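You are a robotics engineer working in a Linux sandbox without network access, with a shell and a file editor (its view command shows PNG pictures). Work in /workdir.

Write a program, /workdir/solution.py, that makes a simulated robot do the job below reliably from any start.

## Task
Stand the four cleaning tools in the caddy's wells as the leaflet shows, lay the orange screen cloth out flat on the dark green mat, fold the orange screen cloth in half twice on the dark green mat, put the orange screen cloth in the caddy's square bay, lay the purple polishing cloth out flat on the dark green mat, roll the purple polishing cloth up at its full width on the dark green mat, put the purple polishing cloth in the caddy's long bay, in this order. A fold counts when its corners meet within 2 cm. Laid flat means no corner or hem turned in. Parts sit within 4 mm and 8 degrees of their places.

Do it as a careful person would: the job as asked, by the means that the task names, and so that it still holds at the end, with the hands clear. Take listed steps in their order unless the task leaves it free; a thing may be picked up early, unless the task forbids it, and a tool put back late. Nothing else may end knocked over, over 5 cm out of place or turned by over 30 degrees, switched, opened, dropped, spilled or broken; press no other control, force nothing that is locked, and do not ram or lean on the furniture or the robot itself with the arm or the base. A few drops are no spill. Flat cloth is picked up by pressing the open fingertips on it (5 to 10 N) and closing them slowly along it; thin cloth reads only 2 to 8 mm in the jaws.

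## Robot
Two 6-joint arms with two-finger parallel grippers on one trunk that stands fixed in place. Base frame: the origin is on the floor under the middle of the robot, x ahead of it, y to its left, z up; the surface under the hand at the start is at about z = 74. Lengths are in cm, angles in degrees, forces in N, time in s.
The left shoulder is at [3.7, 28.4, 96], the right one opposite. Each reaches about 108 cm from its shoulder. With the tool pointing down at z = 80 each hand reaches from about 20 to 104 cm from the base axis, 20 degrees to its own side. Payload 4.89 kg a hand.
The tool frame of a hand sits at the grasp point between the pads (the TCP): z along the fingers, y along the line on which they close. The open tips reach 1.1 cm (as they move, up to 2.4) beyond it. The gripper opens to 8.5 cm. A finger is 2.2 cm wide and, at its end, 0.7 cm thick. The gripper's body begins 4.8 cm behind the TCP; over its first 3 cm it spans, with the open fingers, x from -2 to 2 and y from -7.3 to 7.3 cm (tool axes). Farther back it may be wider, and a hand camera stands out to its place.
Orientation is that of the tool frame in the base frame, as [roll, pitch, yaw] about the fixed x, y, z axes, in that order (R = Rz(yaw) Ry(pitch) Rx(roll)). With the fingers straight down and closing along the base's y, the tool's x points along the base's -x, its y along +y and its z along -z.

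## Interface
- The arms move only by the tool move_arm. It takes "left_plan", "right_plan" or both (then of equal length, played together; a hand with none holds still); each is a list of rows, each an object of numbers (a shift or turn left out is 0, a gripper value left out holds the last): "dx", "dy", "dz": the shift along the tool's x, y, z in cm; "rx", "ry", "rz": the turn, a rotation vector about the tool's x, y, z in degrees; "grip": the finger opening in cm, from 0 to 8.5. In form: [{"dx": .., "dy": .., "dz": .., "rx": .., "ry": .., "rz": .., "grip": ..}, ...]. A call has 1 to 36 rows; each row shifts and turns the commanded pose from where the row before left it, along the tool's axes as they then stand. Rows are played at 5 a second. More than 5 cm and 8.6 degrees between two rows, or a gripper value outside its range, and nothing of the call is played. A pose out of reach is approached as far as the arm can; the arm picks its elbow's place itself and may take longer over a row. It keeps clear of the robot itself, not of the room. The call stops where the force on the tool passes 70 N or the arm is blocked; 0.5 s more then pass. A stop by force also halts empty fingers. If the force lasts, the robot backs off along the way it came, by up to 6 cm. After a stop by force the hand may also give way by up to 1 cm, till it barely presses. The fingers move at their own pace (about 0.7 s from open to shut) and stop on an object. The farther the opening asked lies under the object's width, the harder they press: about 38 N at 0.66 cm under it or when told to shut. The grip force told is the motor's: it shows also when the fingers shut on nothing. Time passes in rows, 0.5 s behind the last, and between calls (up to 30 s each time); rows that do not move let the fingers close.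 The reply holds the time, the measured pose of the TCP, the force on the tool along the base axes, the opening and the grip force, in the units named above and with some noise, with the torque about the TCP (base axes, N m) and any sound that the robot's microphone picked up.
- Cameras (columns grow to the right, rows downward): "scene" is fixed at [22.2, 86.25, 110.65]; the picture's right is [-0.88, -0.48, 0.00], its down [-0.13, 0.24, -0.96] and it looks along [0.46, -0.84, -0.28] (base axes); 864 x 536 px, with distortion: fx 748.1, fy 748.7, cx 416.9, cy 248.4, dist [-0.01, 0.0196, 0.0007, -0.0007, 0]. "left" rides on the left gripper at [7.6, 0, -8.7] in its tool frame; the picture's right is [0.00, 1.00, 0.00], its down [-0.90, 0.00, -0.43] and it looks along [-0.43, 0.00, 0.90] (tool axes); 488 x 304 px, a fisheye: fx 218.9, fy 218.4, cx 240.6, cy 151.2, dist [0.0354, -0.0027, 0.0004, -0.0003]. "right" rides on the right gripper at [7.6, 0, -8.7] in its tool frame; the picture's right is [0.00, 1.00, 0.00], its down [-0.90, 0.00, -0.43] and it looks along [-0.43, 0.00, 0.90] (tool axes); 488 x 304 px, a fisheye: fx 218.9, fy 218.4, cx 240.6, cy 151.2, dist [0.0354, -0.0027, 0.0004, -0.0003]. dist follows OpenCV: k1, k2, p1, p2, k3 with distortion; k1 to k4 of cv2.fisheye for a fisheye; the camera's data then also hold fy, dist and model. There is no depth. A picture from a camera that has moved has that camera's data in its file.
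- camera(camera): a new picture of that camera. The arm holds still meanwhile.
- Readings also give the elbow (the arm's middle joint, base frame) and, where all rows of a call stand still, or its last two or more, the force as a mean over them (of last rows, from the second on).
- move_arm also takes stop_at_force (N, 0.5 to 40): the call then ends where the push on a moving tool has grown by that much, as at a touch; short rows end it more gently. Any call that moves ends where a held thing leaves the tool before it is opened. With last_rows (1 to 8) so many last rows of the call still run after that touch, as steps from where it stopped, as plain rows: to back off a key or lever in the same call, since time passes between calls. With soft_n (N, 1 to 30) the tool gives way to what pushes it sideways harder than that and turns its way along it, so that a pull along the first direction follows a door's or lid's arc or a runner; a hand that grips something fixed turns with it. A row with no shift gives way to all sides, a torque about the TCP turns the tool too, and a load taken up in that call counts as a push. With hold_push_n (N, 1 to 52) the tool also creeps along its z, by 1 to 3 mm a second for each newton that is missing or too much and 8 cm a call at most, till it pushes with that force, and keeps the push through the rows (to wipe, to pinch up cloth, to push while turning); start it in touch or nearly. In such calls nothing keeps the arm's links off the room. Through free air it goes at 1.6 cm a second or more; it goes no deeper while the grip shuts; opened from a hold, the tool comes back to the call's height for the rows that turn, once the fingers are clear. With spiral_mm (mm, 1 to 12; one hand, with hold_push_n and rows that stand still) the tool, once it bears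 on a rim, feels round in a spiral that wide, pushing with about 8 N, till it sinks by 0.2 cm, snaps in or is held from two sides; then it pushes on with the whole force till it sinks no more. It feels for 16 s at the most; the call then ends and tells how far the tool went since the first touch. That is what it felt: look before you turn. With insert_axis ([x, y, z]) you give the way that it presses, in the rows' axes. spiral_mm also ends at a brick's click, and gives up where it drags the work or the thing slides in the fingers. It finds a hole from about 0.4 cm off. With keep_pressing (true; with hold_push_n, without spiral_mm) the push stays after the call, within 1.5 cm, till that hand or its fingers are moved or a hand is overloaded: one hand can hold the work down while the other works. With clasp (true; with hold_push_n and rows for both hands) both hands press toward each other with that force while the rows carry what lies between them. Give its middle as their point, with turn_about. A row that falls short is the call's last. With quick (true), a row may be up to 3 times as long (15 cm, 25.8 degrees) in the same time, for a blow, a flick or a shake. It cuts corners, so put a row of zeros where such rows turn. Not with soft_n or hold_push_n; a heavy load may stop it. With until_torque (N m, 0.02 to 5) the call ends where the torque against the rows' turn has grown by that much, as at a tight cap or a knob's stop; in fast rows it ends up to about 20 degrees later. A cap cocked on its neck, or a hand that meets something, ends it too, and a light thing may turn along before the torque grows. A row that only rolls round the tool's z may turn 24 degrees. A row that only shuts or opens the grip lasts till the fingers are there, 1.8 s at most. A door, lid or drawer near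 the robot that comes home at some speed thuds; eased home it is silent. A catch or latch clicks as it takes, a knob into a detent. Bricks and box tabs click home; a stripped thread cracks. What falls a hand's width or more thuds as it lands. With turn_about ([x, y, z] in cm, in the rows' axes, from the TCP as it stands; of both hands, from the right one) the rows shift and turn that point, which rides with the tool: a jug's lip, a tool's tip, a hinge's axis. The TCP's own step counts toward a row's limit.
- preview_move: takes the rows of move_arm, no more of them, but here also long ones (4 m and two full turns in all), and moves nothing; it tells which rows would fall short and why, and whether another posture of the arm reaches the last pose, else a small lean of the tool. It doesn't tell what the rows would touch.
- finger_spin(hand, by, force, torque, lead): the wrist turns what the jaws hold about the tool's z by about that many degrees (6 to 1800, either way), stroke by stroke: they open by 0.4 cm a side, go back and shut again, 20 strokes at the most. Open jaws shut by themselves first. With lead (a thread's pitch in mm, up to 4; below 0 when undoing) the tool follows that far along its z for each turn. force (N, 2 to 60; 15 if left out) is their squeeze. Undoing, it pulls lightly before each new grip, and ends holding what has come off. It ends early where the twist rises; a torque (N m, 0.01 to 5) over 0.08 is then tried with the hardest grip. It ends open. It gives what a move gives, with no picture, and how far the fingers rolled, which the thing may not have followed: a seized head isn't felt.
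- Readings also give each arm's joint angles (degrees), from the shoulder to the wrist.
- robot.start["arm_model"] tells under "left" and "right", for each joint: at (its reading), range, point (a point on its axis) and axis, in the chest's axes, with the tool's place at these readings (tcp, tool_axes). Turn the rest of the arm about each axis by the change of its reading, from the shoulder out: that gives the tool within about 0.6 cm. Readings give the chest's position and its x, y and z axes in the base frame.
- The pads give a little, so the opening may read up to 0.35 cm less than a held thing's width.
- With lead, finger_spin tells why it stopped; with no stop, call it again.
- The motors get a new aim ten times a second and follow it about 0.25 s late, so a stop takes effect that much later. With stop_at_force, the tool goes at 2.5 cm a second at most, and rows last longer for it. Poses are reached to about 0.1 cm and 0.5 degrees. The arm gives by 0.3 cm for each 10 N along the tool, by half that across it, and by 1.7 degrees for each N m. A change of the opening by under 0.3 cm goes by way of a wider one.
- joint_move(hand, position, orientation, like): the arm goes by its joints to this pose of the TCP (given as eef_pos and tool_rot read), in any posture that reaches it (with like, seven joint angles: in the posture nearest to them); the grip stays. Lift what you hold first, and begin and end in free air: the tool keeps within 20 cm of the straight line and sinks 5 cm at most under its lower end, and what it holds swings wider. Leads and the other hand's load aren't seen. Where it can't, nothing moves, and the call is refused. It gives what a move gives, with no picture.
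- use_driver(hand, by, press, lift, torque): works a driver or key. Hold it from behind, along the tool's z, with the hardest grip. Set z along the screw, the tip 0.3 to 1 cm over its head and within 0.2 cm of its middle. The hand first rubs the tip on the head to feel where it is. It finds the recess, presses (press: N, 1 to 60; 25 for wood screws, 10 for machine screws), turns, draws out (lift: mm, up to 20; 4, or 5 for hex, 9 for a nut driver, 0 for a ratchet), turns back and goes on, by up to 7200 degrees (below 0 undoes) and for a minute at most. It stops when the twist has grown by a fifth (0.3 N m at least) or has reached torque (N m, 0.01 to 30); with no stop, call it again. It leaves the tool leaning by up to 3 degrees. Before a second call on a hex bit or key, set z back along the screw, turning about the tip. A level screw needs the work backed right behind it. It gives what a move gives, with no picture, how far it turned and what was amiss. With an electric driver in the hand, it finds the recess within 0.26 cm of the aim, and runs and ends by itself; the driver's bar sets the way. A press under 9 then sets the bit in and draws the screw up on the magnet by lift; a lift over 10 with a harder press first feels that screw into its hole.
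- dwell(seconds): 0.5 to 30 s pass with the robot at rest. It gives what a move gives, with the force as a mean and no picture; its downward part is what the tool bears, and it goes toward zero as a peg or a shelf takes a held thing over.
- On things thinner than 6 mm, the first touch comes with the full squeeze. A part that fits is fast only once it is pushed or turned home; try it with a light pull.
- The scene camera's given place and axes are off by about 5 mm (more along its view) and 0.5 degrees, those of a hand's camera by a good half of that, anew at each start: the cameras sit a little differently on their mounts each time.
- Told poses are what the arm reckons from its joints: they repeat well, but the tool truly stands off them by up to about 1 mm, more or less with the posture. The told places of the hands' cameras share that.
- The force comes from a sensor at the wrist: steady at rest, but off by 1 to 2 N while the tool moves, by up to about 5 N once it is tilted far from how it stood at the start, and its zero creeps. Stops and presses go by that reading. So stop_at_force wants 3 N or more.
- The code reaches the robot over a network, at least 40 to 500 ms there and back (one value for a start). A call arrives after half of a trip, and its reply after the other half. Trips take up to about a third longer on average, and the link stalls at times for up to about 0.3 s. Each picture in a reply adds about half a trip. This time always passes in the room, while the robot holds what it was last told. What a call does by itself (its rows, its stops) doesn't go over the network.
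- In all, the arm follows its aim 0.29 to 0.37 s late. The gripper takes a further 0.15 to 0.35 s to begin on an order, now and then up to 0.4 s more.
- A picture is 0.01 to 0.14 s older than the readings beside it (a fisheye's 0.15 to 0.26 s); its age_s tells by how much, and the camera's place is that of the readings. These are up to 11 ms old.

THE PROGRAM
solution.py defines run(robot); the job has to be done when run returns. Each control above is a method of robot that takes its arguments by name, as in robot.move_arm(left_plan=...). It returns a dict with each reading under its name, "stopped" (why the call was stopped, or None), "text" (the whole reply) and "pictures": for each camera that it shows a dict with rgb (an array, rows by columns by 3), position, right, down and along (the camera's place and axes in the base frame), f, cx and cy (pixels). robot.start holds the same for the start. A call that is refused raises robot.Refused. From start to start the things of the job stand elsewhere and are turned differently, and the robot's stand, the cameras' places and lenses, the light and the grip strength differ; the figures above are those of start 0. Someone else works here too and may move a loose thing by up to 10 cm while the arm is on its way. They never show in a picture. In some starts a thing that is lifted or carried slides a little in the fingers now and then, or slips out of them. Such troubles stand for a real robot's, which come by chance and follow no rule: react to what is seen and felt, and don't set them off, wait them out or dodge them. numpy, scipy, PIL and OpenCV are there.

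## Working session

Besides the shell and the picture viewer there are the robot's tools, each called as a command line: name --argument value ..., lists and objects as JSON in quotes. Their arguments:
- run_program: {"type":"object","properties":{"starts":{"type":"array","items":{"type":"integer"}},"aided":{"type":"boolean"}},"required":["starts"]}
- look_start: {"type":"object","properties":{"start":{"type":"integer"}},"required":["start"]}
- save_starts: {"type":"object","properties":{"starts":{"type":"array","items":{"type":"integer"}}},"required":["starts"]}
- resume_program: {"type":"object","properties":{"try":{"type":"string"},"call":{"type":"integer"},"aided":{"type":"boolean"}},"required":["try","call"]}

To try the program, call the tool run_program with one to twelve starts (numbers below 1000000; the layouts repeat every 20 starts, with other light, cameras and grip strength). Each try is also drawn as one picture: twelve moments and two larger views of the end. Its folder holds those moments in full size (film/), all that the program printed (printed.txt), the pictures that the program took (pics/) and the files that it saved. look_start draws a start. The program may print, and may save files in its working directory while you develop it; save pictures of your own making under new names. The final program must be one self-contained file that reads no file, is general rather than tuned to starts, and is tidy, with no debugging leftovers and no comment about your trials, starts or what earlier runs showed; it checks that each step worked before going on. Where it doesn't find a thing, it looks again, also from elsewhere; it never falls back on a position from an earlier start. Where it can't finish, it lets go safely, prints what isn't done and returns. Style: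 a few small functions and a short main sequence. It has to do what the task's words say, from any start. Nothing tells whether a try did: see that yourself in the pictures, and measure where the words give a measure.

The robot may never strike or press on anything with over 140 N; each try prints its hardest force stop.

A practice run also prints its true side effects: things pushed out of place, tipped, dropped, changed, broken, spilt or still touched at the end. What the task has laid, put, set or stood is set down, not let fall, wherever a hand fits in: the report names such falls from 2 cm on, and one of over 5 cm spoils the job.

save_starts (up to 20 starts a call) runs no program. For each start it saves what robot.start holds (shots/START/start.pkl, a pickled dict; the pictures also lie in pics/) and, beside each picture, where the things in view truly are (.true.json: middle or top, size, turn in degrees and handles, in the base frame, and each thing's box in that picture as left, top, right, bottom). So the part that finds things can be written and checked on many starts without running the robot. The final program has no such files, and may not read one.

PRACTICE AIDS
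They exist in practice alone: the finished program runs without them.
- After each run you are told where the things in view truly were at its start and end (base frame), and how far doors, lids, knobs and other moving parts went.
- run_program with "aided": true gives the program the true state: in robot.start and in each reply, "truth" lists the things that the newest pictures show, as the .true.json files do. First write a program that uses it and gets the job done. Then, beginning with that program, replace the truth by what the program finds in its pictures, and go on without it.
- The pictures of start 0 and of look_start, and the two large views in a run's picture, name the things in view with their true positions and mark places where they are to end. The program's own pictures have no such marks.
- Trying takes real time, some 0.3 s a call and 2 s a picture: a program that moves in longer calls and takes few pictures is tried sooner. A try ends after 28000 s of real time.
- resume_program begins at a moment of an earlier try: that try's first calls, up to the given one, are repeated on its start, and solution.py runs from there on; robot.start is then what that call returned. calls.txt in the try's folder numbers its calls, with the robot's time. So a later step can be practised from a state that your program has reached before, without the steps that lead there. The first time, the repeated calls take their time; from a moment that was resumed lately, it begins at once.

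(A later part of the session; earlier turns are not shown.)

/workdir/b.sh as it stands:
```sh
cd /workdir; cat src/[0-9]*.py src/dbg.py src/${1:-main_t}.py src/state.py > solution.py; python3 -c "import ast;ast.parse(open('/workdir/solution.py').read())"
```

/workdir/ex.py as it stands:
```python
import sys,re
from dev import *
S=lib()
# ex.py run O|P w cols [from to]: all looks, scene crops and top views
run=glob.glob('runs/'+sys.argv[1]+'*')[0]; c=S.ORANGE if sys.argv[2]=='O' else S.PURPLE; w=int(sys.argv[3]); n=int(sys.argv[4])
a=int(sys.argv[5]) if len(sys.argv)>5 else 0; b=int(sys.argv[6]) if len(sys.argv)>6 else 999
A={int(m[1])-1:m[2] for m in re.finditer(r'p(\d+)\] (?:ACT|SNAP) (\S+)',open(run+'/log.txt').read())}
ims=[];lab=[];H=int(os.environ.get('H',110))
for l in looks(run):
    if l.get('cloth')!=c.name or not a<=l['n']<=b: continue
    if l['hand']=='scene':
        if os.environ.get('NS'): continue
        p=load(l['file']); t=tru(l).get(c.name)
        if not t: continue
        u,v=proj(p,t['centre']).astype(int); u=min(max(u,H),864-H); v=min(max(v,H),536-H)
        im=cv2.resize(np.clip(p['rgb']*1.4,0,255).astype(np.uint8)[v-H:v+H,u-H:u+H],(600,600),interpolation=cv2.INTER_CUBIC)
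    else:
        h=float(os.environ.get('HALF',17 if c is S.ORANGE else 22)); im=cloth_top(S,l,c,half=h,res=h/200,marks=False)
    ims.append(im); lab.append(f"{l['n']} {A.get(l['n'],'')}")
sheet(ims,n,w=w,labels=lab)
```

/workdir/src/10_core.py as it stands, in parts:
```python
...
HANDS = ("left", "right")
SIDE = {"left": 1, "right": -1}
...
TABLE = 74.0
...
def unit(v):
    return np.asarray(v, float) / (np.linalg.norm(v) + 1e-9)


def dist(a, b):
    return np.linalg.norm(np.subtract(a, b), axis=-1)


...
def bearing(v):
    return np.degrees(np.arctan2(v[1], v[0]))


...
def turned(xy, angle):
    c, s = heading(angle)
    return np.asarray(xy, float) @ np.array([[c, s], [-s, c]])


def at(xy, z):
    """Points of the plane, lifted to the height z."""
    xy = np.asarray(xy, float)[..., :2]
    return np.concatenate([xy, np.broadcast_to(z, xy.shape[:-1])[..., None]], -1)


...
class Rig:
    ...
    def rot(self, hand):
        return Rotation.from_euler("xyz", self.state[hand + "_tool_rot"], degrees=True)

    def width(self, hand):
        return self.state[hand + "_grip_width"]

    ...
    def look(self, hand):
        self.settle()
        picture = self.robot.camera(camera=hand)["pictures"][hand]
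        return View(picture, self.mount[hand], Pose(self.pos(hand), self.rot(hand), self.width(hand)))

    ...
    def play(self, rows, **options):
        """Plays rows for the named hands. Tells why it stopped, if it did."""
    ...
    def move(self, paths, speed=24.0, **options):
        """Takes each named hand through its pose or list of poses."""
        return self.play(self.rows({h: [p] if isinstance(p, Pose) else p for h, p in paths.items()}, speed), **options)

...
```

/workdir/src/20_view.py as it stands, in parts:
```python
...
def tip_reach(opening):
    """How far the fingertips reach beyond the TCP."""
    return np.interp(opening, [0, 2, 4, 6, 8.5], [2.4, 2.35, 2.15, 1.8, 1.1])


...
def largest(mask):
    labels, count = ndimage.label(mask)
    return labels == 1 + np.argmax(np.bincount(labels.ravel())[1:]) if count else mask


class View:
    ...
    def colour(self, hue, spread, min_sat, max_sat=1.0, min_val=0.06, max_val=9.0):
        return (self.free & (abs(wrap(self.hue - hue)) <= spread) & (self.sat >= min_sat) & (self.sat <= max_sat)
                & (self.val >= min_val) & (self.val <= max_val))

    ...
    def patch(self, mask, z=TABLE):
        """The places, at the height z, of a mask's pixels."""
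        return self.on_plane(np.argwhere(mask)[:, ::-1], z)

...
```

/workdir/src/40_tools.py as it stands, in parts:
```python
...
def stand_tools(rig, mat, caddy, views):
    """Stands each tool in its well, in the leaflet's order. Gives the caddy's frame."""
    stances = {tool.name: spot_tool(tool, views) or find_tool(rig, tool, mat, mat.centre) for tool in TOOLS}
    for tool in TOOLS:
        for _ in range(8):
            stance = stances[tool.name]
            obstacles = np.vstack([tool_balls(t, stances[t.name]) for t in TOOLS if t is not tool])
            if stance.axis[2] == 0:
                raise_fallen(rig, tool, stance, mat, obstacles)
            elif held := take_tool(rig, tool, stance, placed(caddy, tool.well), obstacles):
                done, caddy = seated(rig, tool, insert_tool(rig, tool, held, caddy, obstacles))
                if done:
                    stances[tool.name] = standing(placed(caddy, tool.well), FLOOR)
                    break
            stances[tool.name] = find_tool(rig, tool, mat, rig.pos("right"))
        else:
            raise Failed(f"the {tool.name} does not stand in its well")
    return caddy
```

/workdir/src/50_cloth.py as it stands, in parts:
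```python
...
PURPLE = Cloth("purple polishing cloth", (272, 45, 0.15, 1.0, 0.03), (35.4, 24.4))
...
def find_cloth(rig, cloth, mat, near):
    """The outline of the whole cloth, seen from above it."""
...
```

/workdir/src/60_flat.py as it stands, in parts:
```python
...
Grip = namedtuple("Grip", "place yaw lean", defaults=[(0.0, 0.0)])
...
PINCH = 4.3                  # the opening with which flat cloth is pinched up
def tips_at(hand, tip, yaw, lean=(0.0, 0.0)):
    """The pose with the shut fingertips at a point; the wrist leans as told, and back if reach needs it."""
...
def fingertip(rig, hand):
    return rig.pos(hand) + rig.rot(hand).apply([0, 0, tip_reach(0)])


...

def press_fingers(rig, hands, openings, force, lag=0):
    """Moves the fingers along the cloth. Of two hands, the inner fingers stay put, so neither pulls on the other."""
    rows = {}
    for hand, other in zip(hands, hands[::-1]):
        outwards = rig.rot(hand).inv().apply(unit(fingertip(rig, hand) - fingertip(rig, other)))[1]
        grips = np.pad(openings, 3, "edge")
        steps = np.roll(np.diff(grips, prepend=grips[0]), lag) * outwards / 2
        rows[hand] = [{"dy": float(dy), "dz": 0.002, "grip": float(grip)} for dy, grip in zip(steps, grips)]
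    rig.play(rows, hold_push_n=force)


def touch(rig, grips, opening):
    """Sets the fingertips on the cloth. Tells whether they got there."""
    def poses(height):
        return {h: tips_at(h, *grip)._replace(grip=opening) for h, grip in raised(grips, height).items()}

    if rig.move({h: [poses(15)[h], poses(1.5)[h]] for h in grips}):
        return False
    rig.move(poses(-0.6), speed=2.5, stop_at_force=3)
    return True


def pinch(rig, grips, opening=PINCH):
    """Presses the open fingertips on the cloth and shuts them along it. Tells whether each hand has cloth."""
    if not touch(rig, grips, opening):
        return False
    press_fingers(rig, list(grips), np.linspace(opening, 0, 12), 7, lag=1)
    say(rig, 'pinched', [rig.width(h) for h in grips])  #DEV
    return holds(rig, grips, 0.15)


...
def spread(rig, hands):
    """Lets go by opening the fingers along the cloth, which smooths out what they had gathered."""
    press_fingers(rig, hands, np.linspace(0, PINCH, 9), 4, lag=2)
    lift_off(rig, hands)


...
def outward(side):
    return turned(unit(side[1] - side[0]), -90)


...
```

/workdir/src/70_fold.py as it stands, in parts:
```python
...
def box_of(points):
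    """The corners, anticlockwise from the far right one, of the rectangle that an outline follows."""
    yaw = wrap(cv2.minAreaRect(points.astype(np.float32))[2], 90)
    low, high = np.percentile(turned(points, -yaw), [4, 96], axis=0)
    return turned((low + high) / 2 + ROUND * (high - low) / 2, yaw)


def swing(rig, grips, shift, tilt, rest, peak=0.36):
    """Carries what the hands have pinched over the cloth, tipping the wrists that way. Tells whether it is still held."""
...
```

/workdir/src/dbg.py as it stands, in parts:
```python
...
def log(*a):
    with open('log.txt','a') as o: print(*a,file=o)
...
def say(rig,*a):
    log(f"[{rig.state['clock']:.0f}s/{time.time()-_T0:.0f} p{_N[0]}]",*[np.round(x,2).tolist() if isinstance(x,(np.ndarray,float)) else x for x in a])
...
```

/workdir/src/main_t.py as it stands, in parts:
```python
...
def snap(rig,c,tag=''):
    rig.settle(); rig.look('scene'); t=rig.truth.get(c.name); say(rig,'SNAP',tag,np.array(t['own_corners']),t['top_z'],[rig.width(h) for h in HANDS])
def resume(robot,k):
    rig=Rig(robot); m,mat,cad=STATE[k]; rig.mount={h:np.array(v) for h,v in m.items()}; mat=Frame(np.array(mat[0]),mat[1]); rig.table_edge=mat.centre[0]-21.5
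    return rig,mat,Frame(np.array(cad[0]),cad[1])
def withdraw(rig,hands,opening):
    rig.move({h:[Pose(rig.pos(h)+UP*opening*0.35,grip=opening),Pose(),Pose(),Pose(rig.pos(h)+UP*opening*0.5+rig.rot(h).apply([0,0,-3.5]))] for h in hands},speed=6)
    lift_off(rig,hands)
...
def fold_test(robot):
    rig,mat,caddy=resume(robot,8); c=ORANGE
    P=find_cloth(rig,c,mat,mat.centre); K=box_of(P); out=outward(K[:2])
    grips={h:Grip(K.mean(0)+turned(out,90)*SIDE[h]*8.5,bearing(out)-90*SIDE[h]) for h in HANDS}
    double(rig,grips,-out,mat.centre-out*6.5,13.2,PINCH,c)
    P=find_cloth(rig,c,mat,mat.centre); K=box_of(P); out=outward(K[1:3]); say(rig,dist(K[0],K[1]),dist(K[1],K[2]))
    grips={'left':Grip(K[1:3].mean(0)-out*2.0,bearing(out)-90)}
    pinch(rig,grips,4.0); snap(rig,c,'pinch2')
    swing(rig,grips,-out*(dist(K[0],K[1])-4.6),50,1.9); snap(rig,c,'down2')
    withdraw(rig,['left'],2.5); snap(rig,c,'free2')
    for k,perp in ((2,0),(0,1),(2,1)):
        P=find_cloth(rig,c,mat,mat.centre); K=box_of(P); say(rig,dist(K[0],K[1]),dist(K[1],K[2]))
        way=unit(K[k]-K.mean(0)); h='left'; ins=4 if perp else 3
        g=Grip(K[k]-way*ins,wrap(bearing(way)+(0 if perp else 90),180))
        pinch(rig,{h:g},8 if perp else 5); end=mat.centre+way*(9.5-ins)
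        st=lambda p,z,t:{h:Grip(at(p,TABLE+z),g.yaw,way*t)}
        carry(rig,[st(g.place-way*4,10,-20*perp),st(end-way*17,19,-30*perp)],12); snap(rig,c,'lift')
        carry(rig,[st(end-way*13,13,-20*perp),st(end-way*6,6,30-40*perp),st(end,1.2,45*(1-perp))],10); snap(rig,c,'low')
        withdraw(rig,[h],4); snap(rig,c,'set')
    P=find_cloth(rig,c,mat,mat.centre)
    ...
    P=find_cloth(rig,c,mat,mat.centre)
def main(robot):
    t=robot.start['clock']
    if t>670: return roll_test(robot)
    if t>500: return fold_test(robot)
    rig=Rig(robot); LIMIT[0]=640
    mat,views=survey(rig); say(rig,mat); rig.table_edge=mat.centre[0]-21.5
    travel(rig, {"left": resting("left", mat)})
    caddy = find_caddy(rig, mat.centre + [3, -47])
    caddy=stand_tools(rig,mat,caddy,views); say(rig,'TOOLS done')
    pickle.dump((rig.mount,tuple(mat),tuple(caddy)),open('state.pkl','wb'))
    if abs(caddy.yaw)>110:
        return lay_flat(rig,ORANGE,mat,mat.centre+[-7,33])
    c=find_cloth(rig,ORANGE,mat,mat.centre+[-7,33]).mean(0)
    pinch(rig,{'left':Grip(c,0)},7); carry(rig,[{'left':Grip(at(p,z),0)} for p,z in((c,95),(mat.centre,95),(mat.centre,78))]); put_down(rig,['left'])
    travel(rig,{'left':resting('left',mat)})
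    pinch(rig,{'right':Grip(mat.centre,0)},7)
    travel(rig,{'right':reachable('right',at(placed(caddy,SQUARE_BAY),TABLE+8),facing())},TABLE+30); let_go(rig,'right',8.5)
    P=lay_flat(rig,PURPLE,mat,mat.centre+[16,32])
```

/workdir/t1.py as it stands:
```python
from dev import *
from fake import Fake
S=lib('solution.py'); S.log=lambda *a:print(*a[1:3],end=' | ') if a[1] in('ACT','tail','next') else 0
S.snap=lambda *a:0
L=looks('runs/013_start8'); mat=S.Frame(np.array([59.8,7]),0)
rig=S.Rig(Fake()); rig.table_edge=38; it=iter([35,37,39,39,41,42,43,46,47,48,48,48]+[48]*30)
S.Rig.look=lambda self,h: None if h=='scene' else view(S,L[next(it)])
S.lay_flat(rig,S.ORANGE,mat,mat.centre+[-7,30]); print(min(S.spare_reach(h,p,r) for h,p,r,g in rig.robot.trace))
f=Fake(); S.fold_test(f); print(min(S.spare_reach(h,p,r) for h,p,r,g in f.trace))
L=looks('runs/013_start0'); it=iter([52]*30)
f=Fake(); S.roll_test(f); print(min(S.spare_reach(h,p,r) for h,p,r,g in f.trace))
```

```bash
cd /workdir; cut -c1-170 runs/018*/log.txt | tail -n +5; grep -v SNAP runs/019*/log.txt | cut -c1-150; python3 ex.py 018 O 240 7 6; cp v/a.png v/b.png; H=130 python3 ex.py 019 P 240 7 1
```

```text
[604s/84 p5] SNAP free [[67.4, 19.6, 75.5], [67.2, -5.8, 74.5], [66.5, -6.4, 74.5], [67.1, 19.6, 75.2]] 75.5 [2.04, 1.99]
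[616s/91 p6] 26.96 13.9
[626s/109 p6] pinched [0.53]
[628s/114 p7] SNAP pinch2 [[66.0, 18.6, 78.1], [67.0, -4.5, 74.4], [66.2, -5.3, 74.5], [65.8, 19.6, 76.3]] 78.1 [0.53, 8.53]
[634s/138 p8] SNAP down2 [[65.2, -7.9, 75.4], [67.0, -4.5, 74.3], [66.3, -5.1, 74.4], [64.6, -5.2, 74.8]] 77.5 [0.32, 8.53]
[641s/148 p9] SNAP free2 [[65.9, -8.3, 74.5], [67.1, -4.4, 74.3], [66.4, -5.0, 74.4], [65.1, -5.1, 74.7]] 77.0 [2.52, 8.53]
[645s/152 p10] 15.57 14.41
[660s/185 p10] pinched [0.67]
[665s/199 p11] SNAP lift [[66.9, -1.1, 77.5], [68.7, 1.1, 79.2], [67.6, 1.1, 78.8], [67.8, -0.2, 80.7]] 94.5 [0.4, 8.53]
[671s/220 p12] SNAP low [[64.9, 0.7, 74.1], [65.6, 4.1, 74.4], [65.2, 3.7, 74.3], [64.3, 3.1, 74.2]] 76.8 [0.4, 8.53]
[678s/230 p13] SNAP set [[64.9, 0.7, 74.1], [65.6, 4.1, 74.4], [65.2, 3.7, 74.3], [64.3, 3.1, 74.2]] 76.7 [3.99, 8.53]
[683s/234 p14] 15.08 13.75
[701s/266 p14] pinched [0.67]
[706s/287 p15] SNAP lift [[52.9, 15.4, 95.7], [51.5, 16.1, 93.3], [51.8, 15.7, 93.2], [51.3, 16.2, 94.4]] 95.7 [0.44, 8.53]
[711s/309 p16] SNAP low [[65.4, 1.9, 77.5], [63.4, 3.3, 76.1], [63.6, 3.0, 75.7], [63.6, 3.0, 77.2]] 78.8 [0.44, 8.53]
[718s/319 p17] SNAP set [[64.9, 1.4, 74.1], [64.0, 3.9, 75.2], [64.0, 3.9, 74.3], [64.3, 3.5, 74.9]] 77.8 [4.03, 8.53]
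[723s/322 p18] 14.94 13.02
[735s/345 p18] pinched [0.63]
[740s/365 p19] SNAP lift [[76.0, -6.4, 82.8], [75.8, -4.1, 84.3], [75.7, -4.4, 84.4], [76.5, -4.2, 84.5]] 95.4 [0.63, 8.53]
[746s/384 p20] SNAP low [[66.9, 1.4, 74.2], [65.9, 4.3, 74.1], [65.1, 3.6, 74.9], [66.3, 4.3, 74.1]] 78.5 [0.63, 8.53]
[752s/393 p21] SNAP set [[66.7, 1.5, 74.1], [65.7, 4.4, 74.1], [64.9, 3.6, 74.9], [66.1, 4.4, 74.2]] 78.1 [4.03, 8.53]
[683s/3 p1] len 35.81
[699s/27 p1] pinched [0.45, 0.24]
[718s/51 p3] len 30.62
[738s/90 p3] pinched [0.24, 0.21]
[757s/116 p5] len 26.38
[773s/151 p5] pinched [0.21, 0.21]
[792s/176 p7] len 21.81
[815s/231 p7] pinched [0.32, 1.08]
[835s/259 p9] len 17.78
   STOP 844.0 stopped in row 8 (right hand): the held thing left the tool; the commanded pose is now the measured one
[844s/275 p9] pinched [2.31, 2.48]
[864s/296 p11] len 17.86
[881s/338 p11] pinched [0.0, 0.21]
[895s/353 p13] len 17.65
[911s/401 p13] pinched [0.03, 0.24]
```

View /workdir/v/b.png

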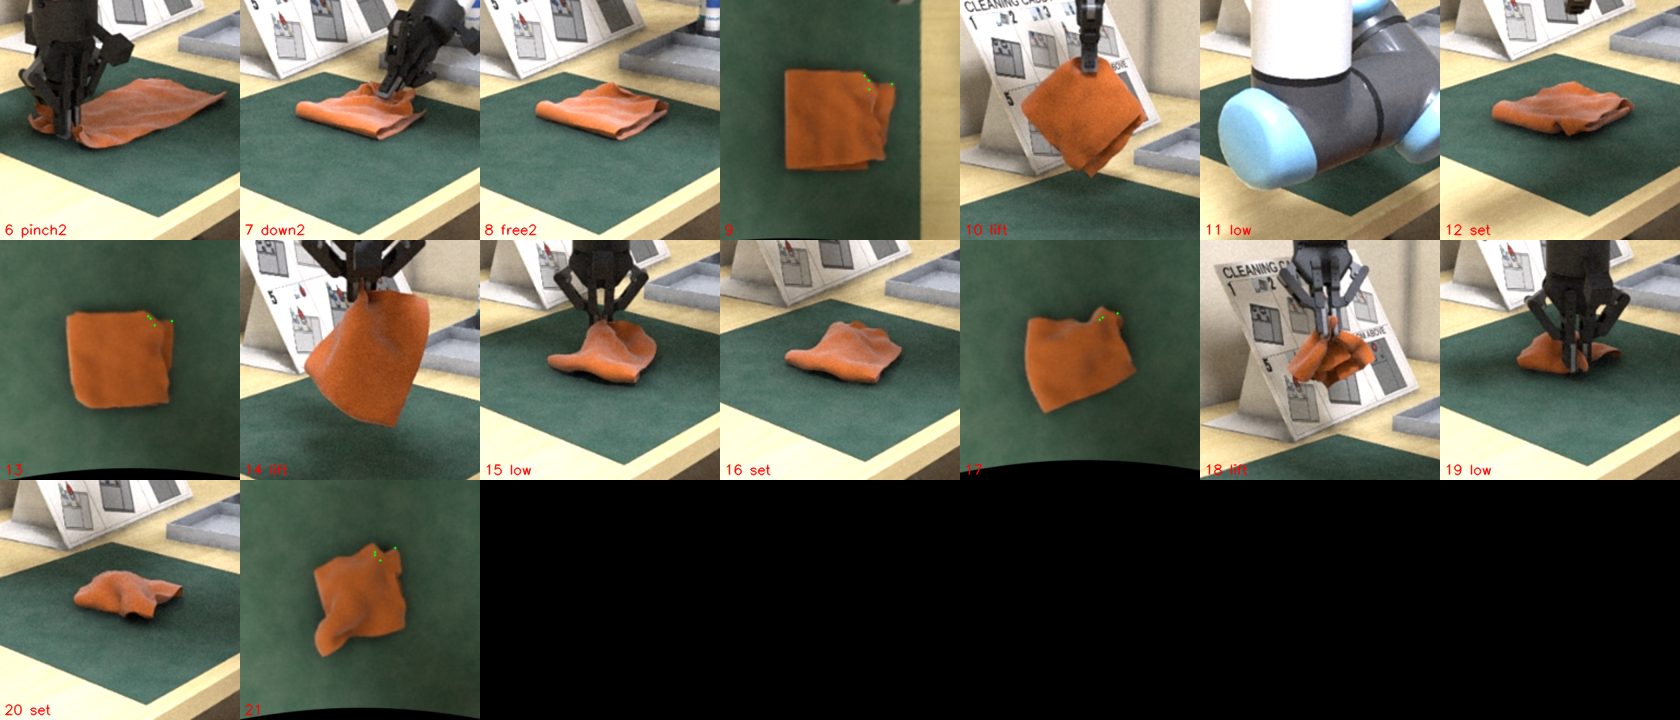

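View /workdir/v/a.png

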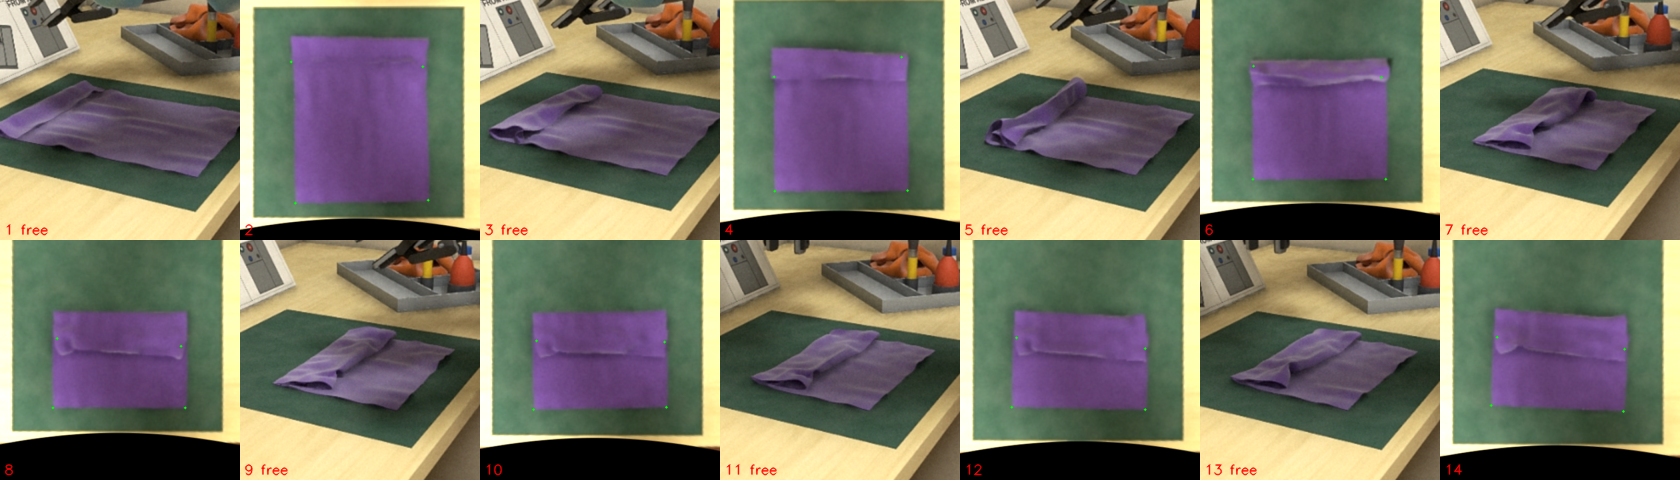

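```bash
cd /workdir && python3 - <<'E'
s=open('src/60_flat.py').read()
a=s.index('def press_fingers'); b=s.index('def touch')
s=s[:a]+'''def press_fingers(rig, hands, openings, force, lag, still=None):
    """Moves the fingers along the cloth; those that face a still point, by default between two hands, stay put."""
    rows, still = {}, np.mean([fingertip(rig, h)[:2] for h in hands], 0) if still is None else still
    for hand in hands:
        outwards = rig.rot(hand).inv().apply(at(unit(fingertip(rig, hand)[:2] - still), 0))[1]
        grips = np.pad(openings, 3, "edge")
        steps = np.roll(np.diff(grips, prepend=grips[0]), lag) * outwards / 2
        rows[hand] = [{"dy": float(dy), "dz": 0.002, "grip": float(grip)} for dy, grip in zip(steps, grips)]
    rig.play(rows, hold_push_n=force)


'''+s[b:]
s=s.replace("def pinch(rig, grips, opening=PINCH):","def pinch(rig, grips, opening=PINCH, still=None):").replace("np.linspace(opening, 0, 12), 7, lag=1)","np.linspace(opening, 0, 12), 7, 1, still)").replace("4, lag=2)","4, 2)")
open('src/60_flat.py','w').write(s)
s=open('src/main_t.py').read()
a=s.index("    grips={'left':Grip(K[1:3]"); b=s.index('def main(')
s=s[:a]+'''    grips={'left':Grip(K[1]+unit(K[2]-K[1])*4.5-out*3.0,bearing(out)-90)}
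    pinch(rig,grips,4.0,K.mean(0)); snap(rig,c,'pinch2')
    swing(rig,grips,-out*(dist(K[0],K[1])-10.6),50,1.9,0.45); snap(rig,c,'down2')
    withdraw(rig,['left'],2.5); snap(rig,c,'free2')
    P=find_cloth(rig,c,mat,mat.centre); K=box_of(P); say(rig,dist(K[0],K[1]),dist(K[1],K[2]))
def ends_at(rig,h,y,c):
    v=rig.look(h); P=v.patch(largest(v.colour(*c.colour))); P=P[abs(P[:,1]-y)<2.5]
    return np.percentile(P[:,0],[0.5,99.5])
def roll_test(robot):
    rig,mat,caddy=resume(robot,0); c=PURPLE
    P=find_cloth(rig,c,mat,mat.centre); K=box_of(P); out=outward(K[:2])
    rear={h:K[:2].mean(0)+turned(out,90)*SIDE[h]*7 for h in HANDS}
    def across(d): return {h:Grip(rear[h]-out*d,bearing(out)-90*SIDE[h]) for h in HANDS}
    def go(st,speed=12): return rig.move({h:[tips_at(h,at(across(d)[h].place,TABLE+z),across(d)[h].yaw,out*t)._replace(grip=g) for d,z,t,g in st] for h in HANDS},speed)
    for k in range(10):
        if k<2:
            grips=across(1.7 if k else 2.1)
            if pinch(rig,grips,3.8):
                swing(rig,grips,-out*(6 if k else 4.2),50,1.5+0.2*k,0.35)
            withdraw(rig,HANDS,2.5+0.2*k); snap(rig,c,'free')
        else:
            go([(2.8,7,0,8),(2.8,-0.4,0,8)],20); go([(2.8,0.0,0,6),(2.8,0.3,0,4),(2.8,0.5,0,2),(2.8,0.5,0,0.8)],0.8); rig.still('left',2)
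            if k in(2,4): snap(rig,c,'squeeze')
            go([(4,1.7,-55,0.8)])
            withdraw(rig,HANDS,4); snap(rig,c,'free')
        go([(4,13,0,8)],20)
        E={h:ends_at(rig,h,rear[h][1],c) for h in HANDS}; say(rig,'ends',E['left'],E['right'])
        for h in HANDS: rear[h][0]=E[h][1]
        if max(np.ptp(e) for e in E.values())<6: break
    P=find_cloth(rig,c,mat,mat.centre)
'''+s[b:]
open('src/main_t.py','w').write(s)
s=open('ex.py').read()
s=s.replace("    else:\n","    elif 'ends_at' in l['by'] and not os.environ.get('E'): continue\n    else:\n")
open('ex.py','w').write(s)
E
sh b.sh; python3 t1.py
```

```text
ACT open | tail 48.21 | next 29.41 | ACT lay | ACT drag | ACT smooth | ACT drag | ACT smooth | ACT lay | 0.6686842954607499
0.5884390206710464
5.814198164796153
```

resume_program --try "013_start8" --call 236 --aided true

```text
start 8: the program ran to its end; ended at 646 s after 37 calls; force stops 0; side effects: none; picture: runs/020_start8/film.png
truly, at the start (base frame, cm): cleaning caddy middle [62.7, -36.7, 75.7], turned -172.0 degrees; swab tube middle [76.2, -16.3, 78.2], turned -56.0 degrees; screen cleaner bottle middle [64.4, 6.5, 80.2], turned 0.0 degrees; keyboard brush middle [62.3, -14.1, 80.0], turned -79.0 degrees; air blower middle [47.6, -10.6, 80.3], turned -88.0 degrees; orange screen cloth middle [55.4, 34.0, 76.3], its own corners [[57.3, 34.7, 74.1], [61.0, 27.7, 74.1], [52.3, 24.3, 74.1], [53.4, 41.4, 74.1]], 22% lying open; dark green mat top [59.8, 7.0, 74.0], turned -90.0 degrees; caddy's square bay top [66.0, -29.8, 74.4], turned -172.0 degrees; purple polishing cloth middle [78.5, 41.3, 75.8], its own corners [[74.4, 37.8, 74.1], [80.7, 29.9, 74.3], [85.7, 36.6, 74.3], [78.2, 52.3, 74.1]],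 31% lying open; caddy's long bay top [54.0, -37.9, 74.4], turned -172.0 degrees; leaflet middle [93.1, -23.1, 87.3], turned -81.0 degrees
truly, at the end (base frame, cm): cleaning caddy middle [62.7, -36.6, 75.7], turned -172.0 degrees; swab tube middle [69.6, -41.2, 78.6], turned -56.0 degrees; screen cleaner bottle middle [74.3, -47.5, 80.6], turned 0.0 degrees; keyboard brush middle [61.4, -42.2, 80.4], turned -79.0 degrees; air blower middle [66.3, -48.1, 80.7], turned -77.0 degrees; orange screen cloth middle [61.4, 3.1, 74.7], its own corners [[66.4, -0.6, 76.3], [67.0, -6.2, 74.4], [66.4, -6.4, 74.3], [68.1, 14.3, 74.1]], 35% lying open; dark green mat top [59.8, 7.0, 74.0], turned -90.0 degrees; caddy's square bay top [66.0, -29.7, 74.4], turned -172.0 degrees; purple polishing cloth middle [78.5, 41.3, 75.8], its own corners [[74.4, 37.8, 74.1], [80.7, 29.9, 74.3], [85.7, 36.6, 74.3], [78.2, 52.3, 74.1]], 31% lying open; caddy's long bay top [54.0, -37.7, 74.4], turned -172.0 degrees
```

resume_program --try "013_start0" --call 284 --aided true

```text
start 0: the program ran to its end; ended at 901 s after 131 calls; force stops 0; side effects: none; picture: runs/021_start0/film.png
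truly, at the start (base frame, cm): cleaning caddy middle [68.2, -45.0, 75.7], turned 48.0 degrees; swab tube middle [59.6, -15.4, 78.2], turned -163.0 degrees; screen cleaner bottle middle [75.0, 1.6, 80.2], turned -169.0 degrees; keyboard brush middle [66.7, -21.4, 80.0], turned -119.0 degrees; air blower middle [75.6, -7.4, 80.3], turned 142.0 degrees; orange screen cloth middle [55.5, 38.3, 75.9], its own corners [[58.2, 39.1, 74.1], [61.3, 30.7, 74.1], [55.3, 28.0, 77.8], [46.9, 48.0, 74.2]], 31% lying open; dark green mat top [64.8, 2.0, 74.0], turned -90.0 degrees; caddy's square bay top [70.1, -52.5, 74.4], turned 48.0 degrees; purple polishing cloth middle [86.5, 33.8, 75.8], its own corners [[82.1, 31.4, 74.1], [86.7, 22.9, 74.1], [93.9, 29.3, 74.3], [84.5, 34.3, 78.7]], 28% lying open
truly, at the end (base frame, cm): cleaning caddy middle [68.1, -45.1, 75.7], turned 47.0 degrees; swab tube middle [60.0, -46.1, 78.6], turned -163.0 degrees; screen cleaner bottle middle [52.2, -44.1, 80.6], turned -167.0 degrees; keyboard brush middle [65.5, -39.9, 80.4], turned -119.0 degrees; air blower middle [58.0, -38.5, 80.7], turned 132.0 degrees; orange screen cloth middle [71.8, -51.7, 77.1], its own corners [[71.1, -50.3, 74.5], [74.4, -55.6, 74.5], [73.9, -57.8, 75.3], [65.5, -53.9, 74.6]], 17% lying open; dark green mat top [64.8, 2.0, 74.0], turned -90.0 degrees; caddy's square bay top [70.0, -52.5, 74.4], turned 47.0 degrees; purple polishing cloth middle [65.0, 1.9, 74.8], its own corners [[53.4, 13.7, 74.1], [54.5, -10.7, 74.1], [73.2, -9.1, 75.4], [63.9, 13.1, 74.4]], 49% lying open; caddy's long bay top [74.1, -38.7, 74.4], turned 47.0 degrees
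```

```bash
cd /workdir; cut -c1-170 runs/020*/log.txt | tail -n +5; grep -v SNAP runs/021*/log.txt | cut -c1-150; python3 ex.py 020 O 240 7 6; cp v/a.png v/b.png; H=120 python3 ex.py 021 P 240 7 1; python3 -c "
import cv2,numpy as np
cv2.imwrite('v/a.png',np.vstack([cv2.imread('v/b.png'),cv2.imread('v/a.png')]))"
```

```text
[605s/103 p5] SNAP free [[67.4, 19.6, 75.2], [67.1, -5.8, 74.6], [66.4, -6.3, 74.5], [67.0, 19.8, 75.0]] 75.5 [1.99, 2.04]
[617s/114 p6] 26.94 13.86
[627s/139 p6] pinched [0.23]
[628s/146 p7] SNAP pinch2 [[67.2, 17.1, 74.9], [67.2, -5.6, 74.4], [66.4, -6.3, 74.5], [66.4, 17.9, 76.0]] 76.0 [0.23, 8.53]
[634s/167 p8] SNAP down2 [[67.1, 0.0, 76.1], [67.2, -5.7, 74.4], [66.4, -6.3, 74.4], [68.1, 14.3, 74.1]] 77.7 [0.23, 8.53]
[641s/179 p9] SNAP free2 [[66.4, -0.6, 76.3], [67.0, -6.2, 74.4], [66.4, -6.4, 74.3], [68.1, 14.3, 74.1]] 77.4 [2.56, 8.53]
[645s/184 p10] 22.32 14.07
[699s/41 p1] pinched [0.38, 0.32]
[711s/72 p4] ends [48.13, 77.54] [48.21, 77.92]
[722s/102 p4] pinched [1.05, 1.08]
[735s/129 p7] ends [49.22, 73.07] [49.44, 73.4]
[760s/184 p11] ends [49.11, 70.91] [49.41, 72.03]
[778s/226 p14] ends [51.51, 72.56] [52.53, 71.4]
[798s/271 p18] ends [52.98, 73.19] [52.71, 71.21]
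[817s/310 p21] ends [53.51, 72.08] [52.95, 71.93]
[835s/348 p24] ends [53.57, 70.83] [52.97, 71.96]
[853s/389 p27] ends [53.44, 69.92] [53.02, 72.11]
[873s/450 p30] ends [53.35, 69.79] [53.35, 73.19]
[891s/512 p33] ends [53.47, 68.72] [54.17, 74.64]
```

View /workdir/v/a.png

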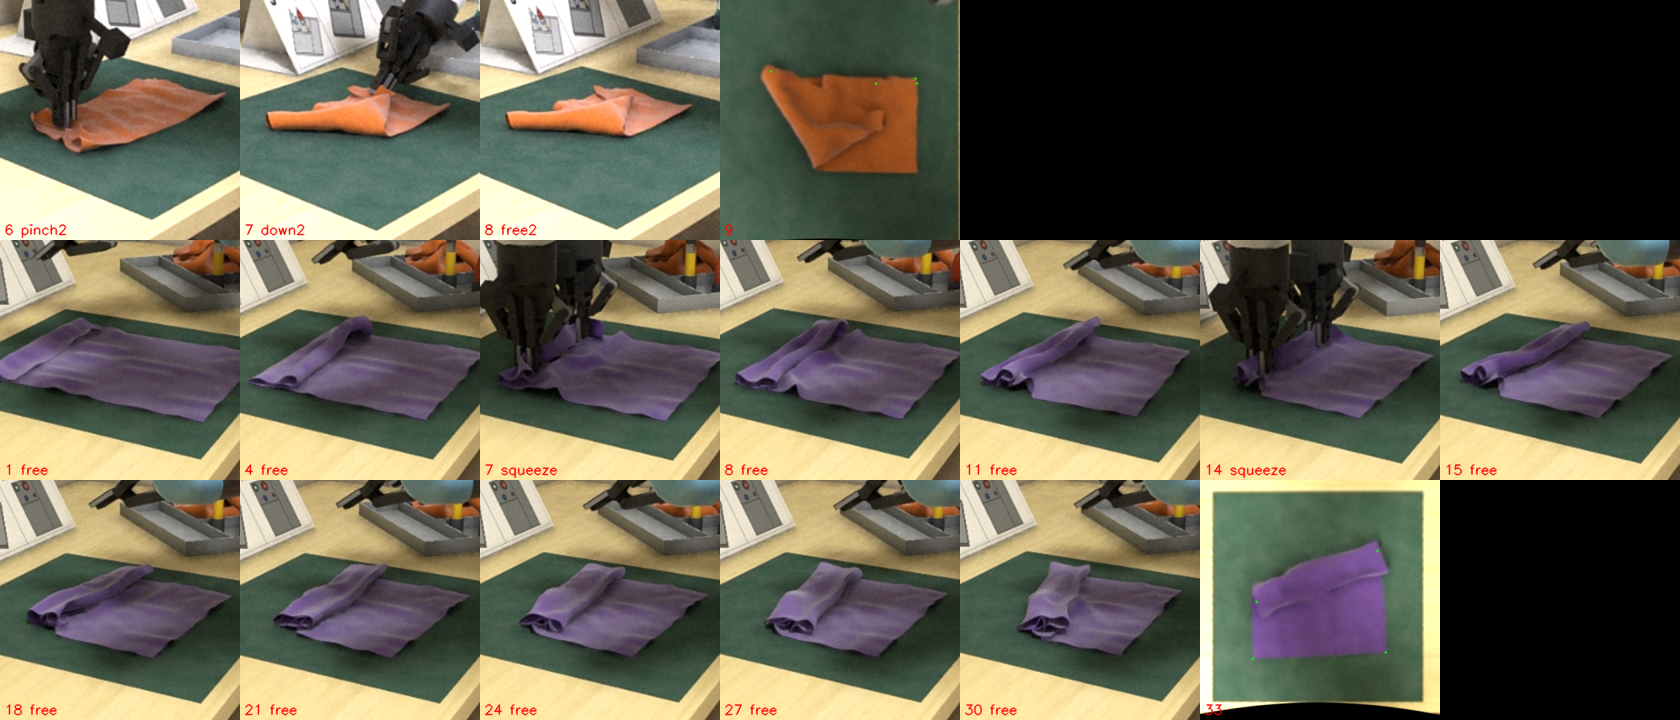

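```bash
cd /workdir && python3 - <<'E'
s=open('src/60_flat.py').read()
s=s.replace("    rig.play(rows, hold_push_n=force)","    return rig.play(rows, hold_push_n=force)")
s=s.replace("    press_fingers(rig, list(grips), np.linspace(opening, 0, 12), 7, 1, still)\n","""    say(rig, 'touch', [round(float(fingertip(rig,h)[2]-74+2.4-tip_reach(opening)),2) for h in grips])  #DEV
    if press_fingers(rig, list(grips), np.linspace(opening, 0, 12), 7, 1, still):
        press_fingers(rig, list(grips), np.linspace(max(map(rig.width, grips)), 0, 6), 7, 1, still)
""").replace("say(rig, 'pinched', [rig.width(h) for h in grips])","say(rig, 'pinched', [rig.width(h) for h in grips], [round(float(fingertip(rig,h)[2]-74),2) for h in grips])")
open('src/60_flat.py','w').write(s)
s=open('src/main_t.py').read()
s=s.replace("unit(K[2]-K[1])*4.5-out*3.0,bearing(out)-90)}","unit(K[2]-K[1])*5-out*1.7,bearing(out)-90,out*3)}").replace("pinch(rig,grips,4.0,K.mean(0))","pinch(rig,grips,4.2,K.mean(0))").replace("-10.6),50,1.9,0.45)","-7.8),50,1.9,0.4)")
a=s.index("        if k<2:"); b=s.index("        go([(4,13")
s=s[:a]+'''        grips={h:g._replace(lean=out*min(2+3*k,10)) for h,g in across(1.5).items()}
        if pinch(rig,grips,4.6,K.mean(0)-out*300):
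            if k in(1,3): snap(rig,c,'pinch')
            swing(rig,grips,-out*2.6,55,1.4+0.15*k,0.4)
        withdraw(rig,HANDS,2.5+0.2*k); snap(rig,c,'free')
'''+s[b:]
s=s.replace("range(10)","range(8)")
open('src/main_t.py','w').write(s)
E
sh b.sh; python3 t1.py
cat > two.sh <<'E'
cd /workdir; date; cut -c1-170 runs/$1*/log.txt | tail -n +6; grep -v SNAP runs/$2*/log.txt | cut -c1-150; python3 ex.py $1 O 240 7 6; cp v/a.png v/b.png; H=120 python3 ex.py $2 P 240 7 1; python3 -c "
import cv2,numpy as np
cv2.imwrite('v/a.png',np.vstack([cv2.imread('v/b.png'),cv2.imread('v/a.png')]))"
E
```

```text
ACT open | tail 48.21 | next 29.41 | ACT lay | ACT drag | ACT smooth | ACT drag | ACT smooth | ACT lay | 0.6686842954607499
0.661385844270697
1.0756190240294927
```

resume_program --try "013_start8" --call 236 --aided true

```text
start 8: the program ran to its end; ended at 645 s after 37 calls; force stops 0; side effects: none; picture: runs/022_start8/film.png
truly, at the start (base frame, cm): cleaning caddy middle [62.7, -36.7, 75.7], turned -172.0 degrees; swab tube middle [76.2, -16.3, 78.2], turned -56.0 degrees; screen cleaner bottle middle [64.4, 6.5, 80.2], turned 0.0 degrees; keyboard brush middle [62.3, -14.1, 80.0], turned -79.0 degrees; air blower middle [47.6, -10.6, 80.3], turned -88.0 degrees; orange screen cloth middle [55.4, 34.0, 76.3], its own corners [[57.3, 34.7, 74.1], [61.0, 27.7, 74.1], [52.3, 24.3, 74.1], [53.4, 41.4, 74.1]], 22% lying open; dark green mat top [59.8, 7.0, 74.0], turned -90.0 degrees; caddy's square bay top [66.0, -29.8, 74.4], turned -172.0 degrees; purple polishing cloth middle [78.5, 41.3, 75.8], its own corners [[74.4, 37.8, 74.1], [80.7, 29.9, 74.3], [85.7, 36.6, 74.3], [78.2, 52.3, 74.1]], 31% lying open; caddy's long bay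 top [54.0, -37.9, 74.4], turned -172.0 degrees; leaflet middle [93.1, -23.1, 87.3], turned -81.0 degrees
truly, at the end (base frame, cm): cleaning caddy middle [62.7, -36.6, 75.7], turned -172.0 degrees; swab tube middle [69.6, -41.2, 78.6], turned -56.0 degrees; screen cleaner bottle middle [74.3, -47.5, 80.6], turned 0.0 degrees; keyboard brush middle [61.4, -42.2, 80.4], turned -79.0 degrees; air blower middle [66.3, -48.1, 80.7], turned -77.0 degrees; orange screen cloth middle [61.5, 2.4, 74.7], its own corners [[65.5, -5.6, 74.6], [67.2, -5.7, 74.3], [66.5, -6.3, 74.3], [67.2, 8.6, 74.3]], 33% lying open; dark green mat top [59.8, 7.0, 74.0], turned -90.0 degrees; caddy's square bay top [66.0, -29.7, 74.4], turned -172.0 degrees; purple polishing cloth middle [78.5, 41.3, 75.8], its own corners [[74.4, 37.8, 74.1], [80.7, 29.9, 74.3], [85.7, 36.6, 74.3], [78.2, 52.3, 74.1]], 31% lying open; caddy's long bay top [54.0, -37.7, 74.4], turned -172.0 degrees
```

resume_program --try "013_start0" --call 284 --aided true

```text
start 0: the program ran to its end; ended at 881 s after 110 calls; force stops 0; side effects: none; picture: runs/023_start0/film.png
truly, at the start (base frame, cm): cleaning caddy middle [68.2, -45.0, 75.7], turned 48.0 degrees; swab tube middle [59.6, -15.4, 78.2], turned -163.0 degrees; screen cleaner bottle middle [75.0, 1.6, 80.2], turned -169.0 degrees; keyboard brush middle [66.7, -21.4, 80.0], turned -119.0 degrees; air blower middle [75.6, -7.4, 80.3], turned 142.0 degrees; orange screen cloth middle [55.5, 38.3, 75.9], its own corners [[58.2, 39.1, 74.1], [61.3, 30.7, 74.1], [55.3, 28.0, 77.8], [46.9, 48.0, 74.2]], 31% lying open; dark green mat top [64.8, 2.0, 74.0], turned -90.0 degrees; caddy's square bay top [70.1, -52.5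, 74.4], turned 48.0 degrees; purple polishing cloth middle [86.5, 33.8, 75.8], its own corners [[82.1, 31.4, 74.1], [86.7, 22.9, 74.1], [93.9, 29.3, 74.3], [84.5, 34.3, 78.7]], 28% lying open
truly, at the end (base frame, cm): cleaning caddy middle [68.1, -45.1, 75.7], turned 47.0 degrees; swab tube middle [60.0, -46.1, 78.6], turned -163.0 degrees; screen cleaner bottle middle [52.2, -44.1, 80.6], turned -167.0 degrees; keyboard brush middle [65.5, -39.9, 80.4], turned -119.0 degrees; air blower middle [58.0, -38.5, 80.7], turned 132.0 degrees; orange screen cloth middle [71.8, -51.7, 77.1], its own corners [[71.1, -50.3, 74.5], [74.4, -55.6, 74.5], [73.9, -57.8, 75.3], [65.5, -53.9, 74.6]], 17% lying open; dark green mat top [64.8, 2.0, 74.0], turned -90.0 degrees; caddy's square bay top [70.0, -52.5, 74.4], turned 47.0 degrees; purple polishing cloth middle [54.7, 1.7, 74.7], its own corners [[43.3, 12.7, 74.1], [45.6, -11.6, 74.1], [58.6, -8.8, 75.6], [59.3, 13.7, 74.9]], 45% lying open; caddy's long bay top [74.1, -38.7, 74.4], turned 47.0 degrees
```

```bash
sh /workdir/two.sh 022 023
```

```text
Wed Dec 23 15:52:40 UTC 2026
[604s/187 p5] SNAP free [[67.5, 19.5, 75.2], [67.2, -5.8, 74.5], [66.4, -6.4, 74.5], [67.1, 19.7, 75.1]] 75.3 [2.04, 1.99]
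[616s/212 p6] 26.98 13.9
[621s/222 p6] touch [0.24]
[626s/248 p6] pinched [0.88] [0.15]
[627s/257 p7] SNAP pinch2 [[65.1, 15.3, 76.7], [67.2, -5.7, 74.4], [66.4, -6.3, 74.5], [65.5, 16.7, 76.3]] 76.7 [0.88, 8.53]
[634s/283 p8] SNAP down2 [[65.1, -5.1, 75.5], [67.2, -5.7, 74.4], [66.5, -6.3, 74.4], [67.0, 8.9, 74.3]] 78.0 [0.92, 8.53]
[640s/296 p9] SNAP free2 [[65.5, -5.6, 74.6], [67.2, -5.7, 74.3], [66.5, -6.3, 74.3], [67.2, 8.6, 74.3]] 77.6 [2.52, 8.53]
[645s/301 p10] 19.24 15.04
[689s/11 p1] touch [0.25, 0.24]
[694s/29 p1] pinched [0.24, 0.28] [0.14, 0.08]
[707s/70 p4] ends [47.36, 78.15] [47.41, 78.53]
[711s/77 p4] touch [0.36, 0.33]
[716s/104 p4] pinched [1.01, 0.84] [0.28, 0.06]
[731s/155 p8] ends [47.32, 75.79] [47.42, 74.46]
[736s/165 p8] touch [0.54, 0.48]
[740s/191 p8] pinched [0.38, 0.28] [0.19, 0.06]
[754s/232 p11] ends [47.24, 72.61] [47.38, 70.24]
[758s/237 p11] touch [0.63, 0.59]
[763s/254 p11] pinched [0.35, 0.35] [0.26, 0.13]
[778s/299 p15] ends [46.92, 69.58] [47.23, 67.62]
[782s/308 p15] touch [0.62, 0.6]
[787s/327 p15] pinched [0.38, 0.49] [0.25, 0.25]
[800s/370 p18] ends [46.65, 66.79] [47.19, 66.22]
[805s/379 p18] touch [0.62, 0.63]
[809s/403 p18] pinched [0.24, 0.28] [0.22, 0.09]
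[822s/451 p21] ends [45.74, 62.8] [46.39, 62.18]
[827s/462 p21] touch [0.62, 0.71]
[832s/494 p21] pinched [0.28, 0.38] [0.45, 0.39]
[846s/525 p24] ends [44.5, 61.41] [45.53, 61.97]
[850s/532 p24] touch [0.62, 0.57]
[855s/551 p24] pinched [0.32, 0.32] [0.54, 0.38]
[868s/585 p27] ends [43.47, 59.77] [45.21, 60.39]
```

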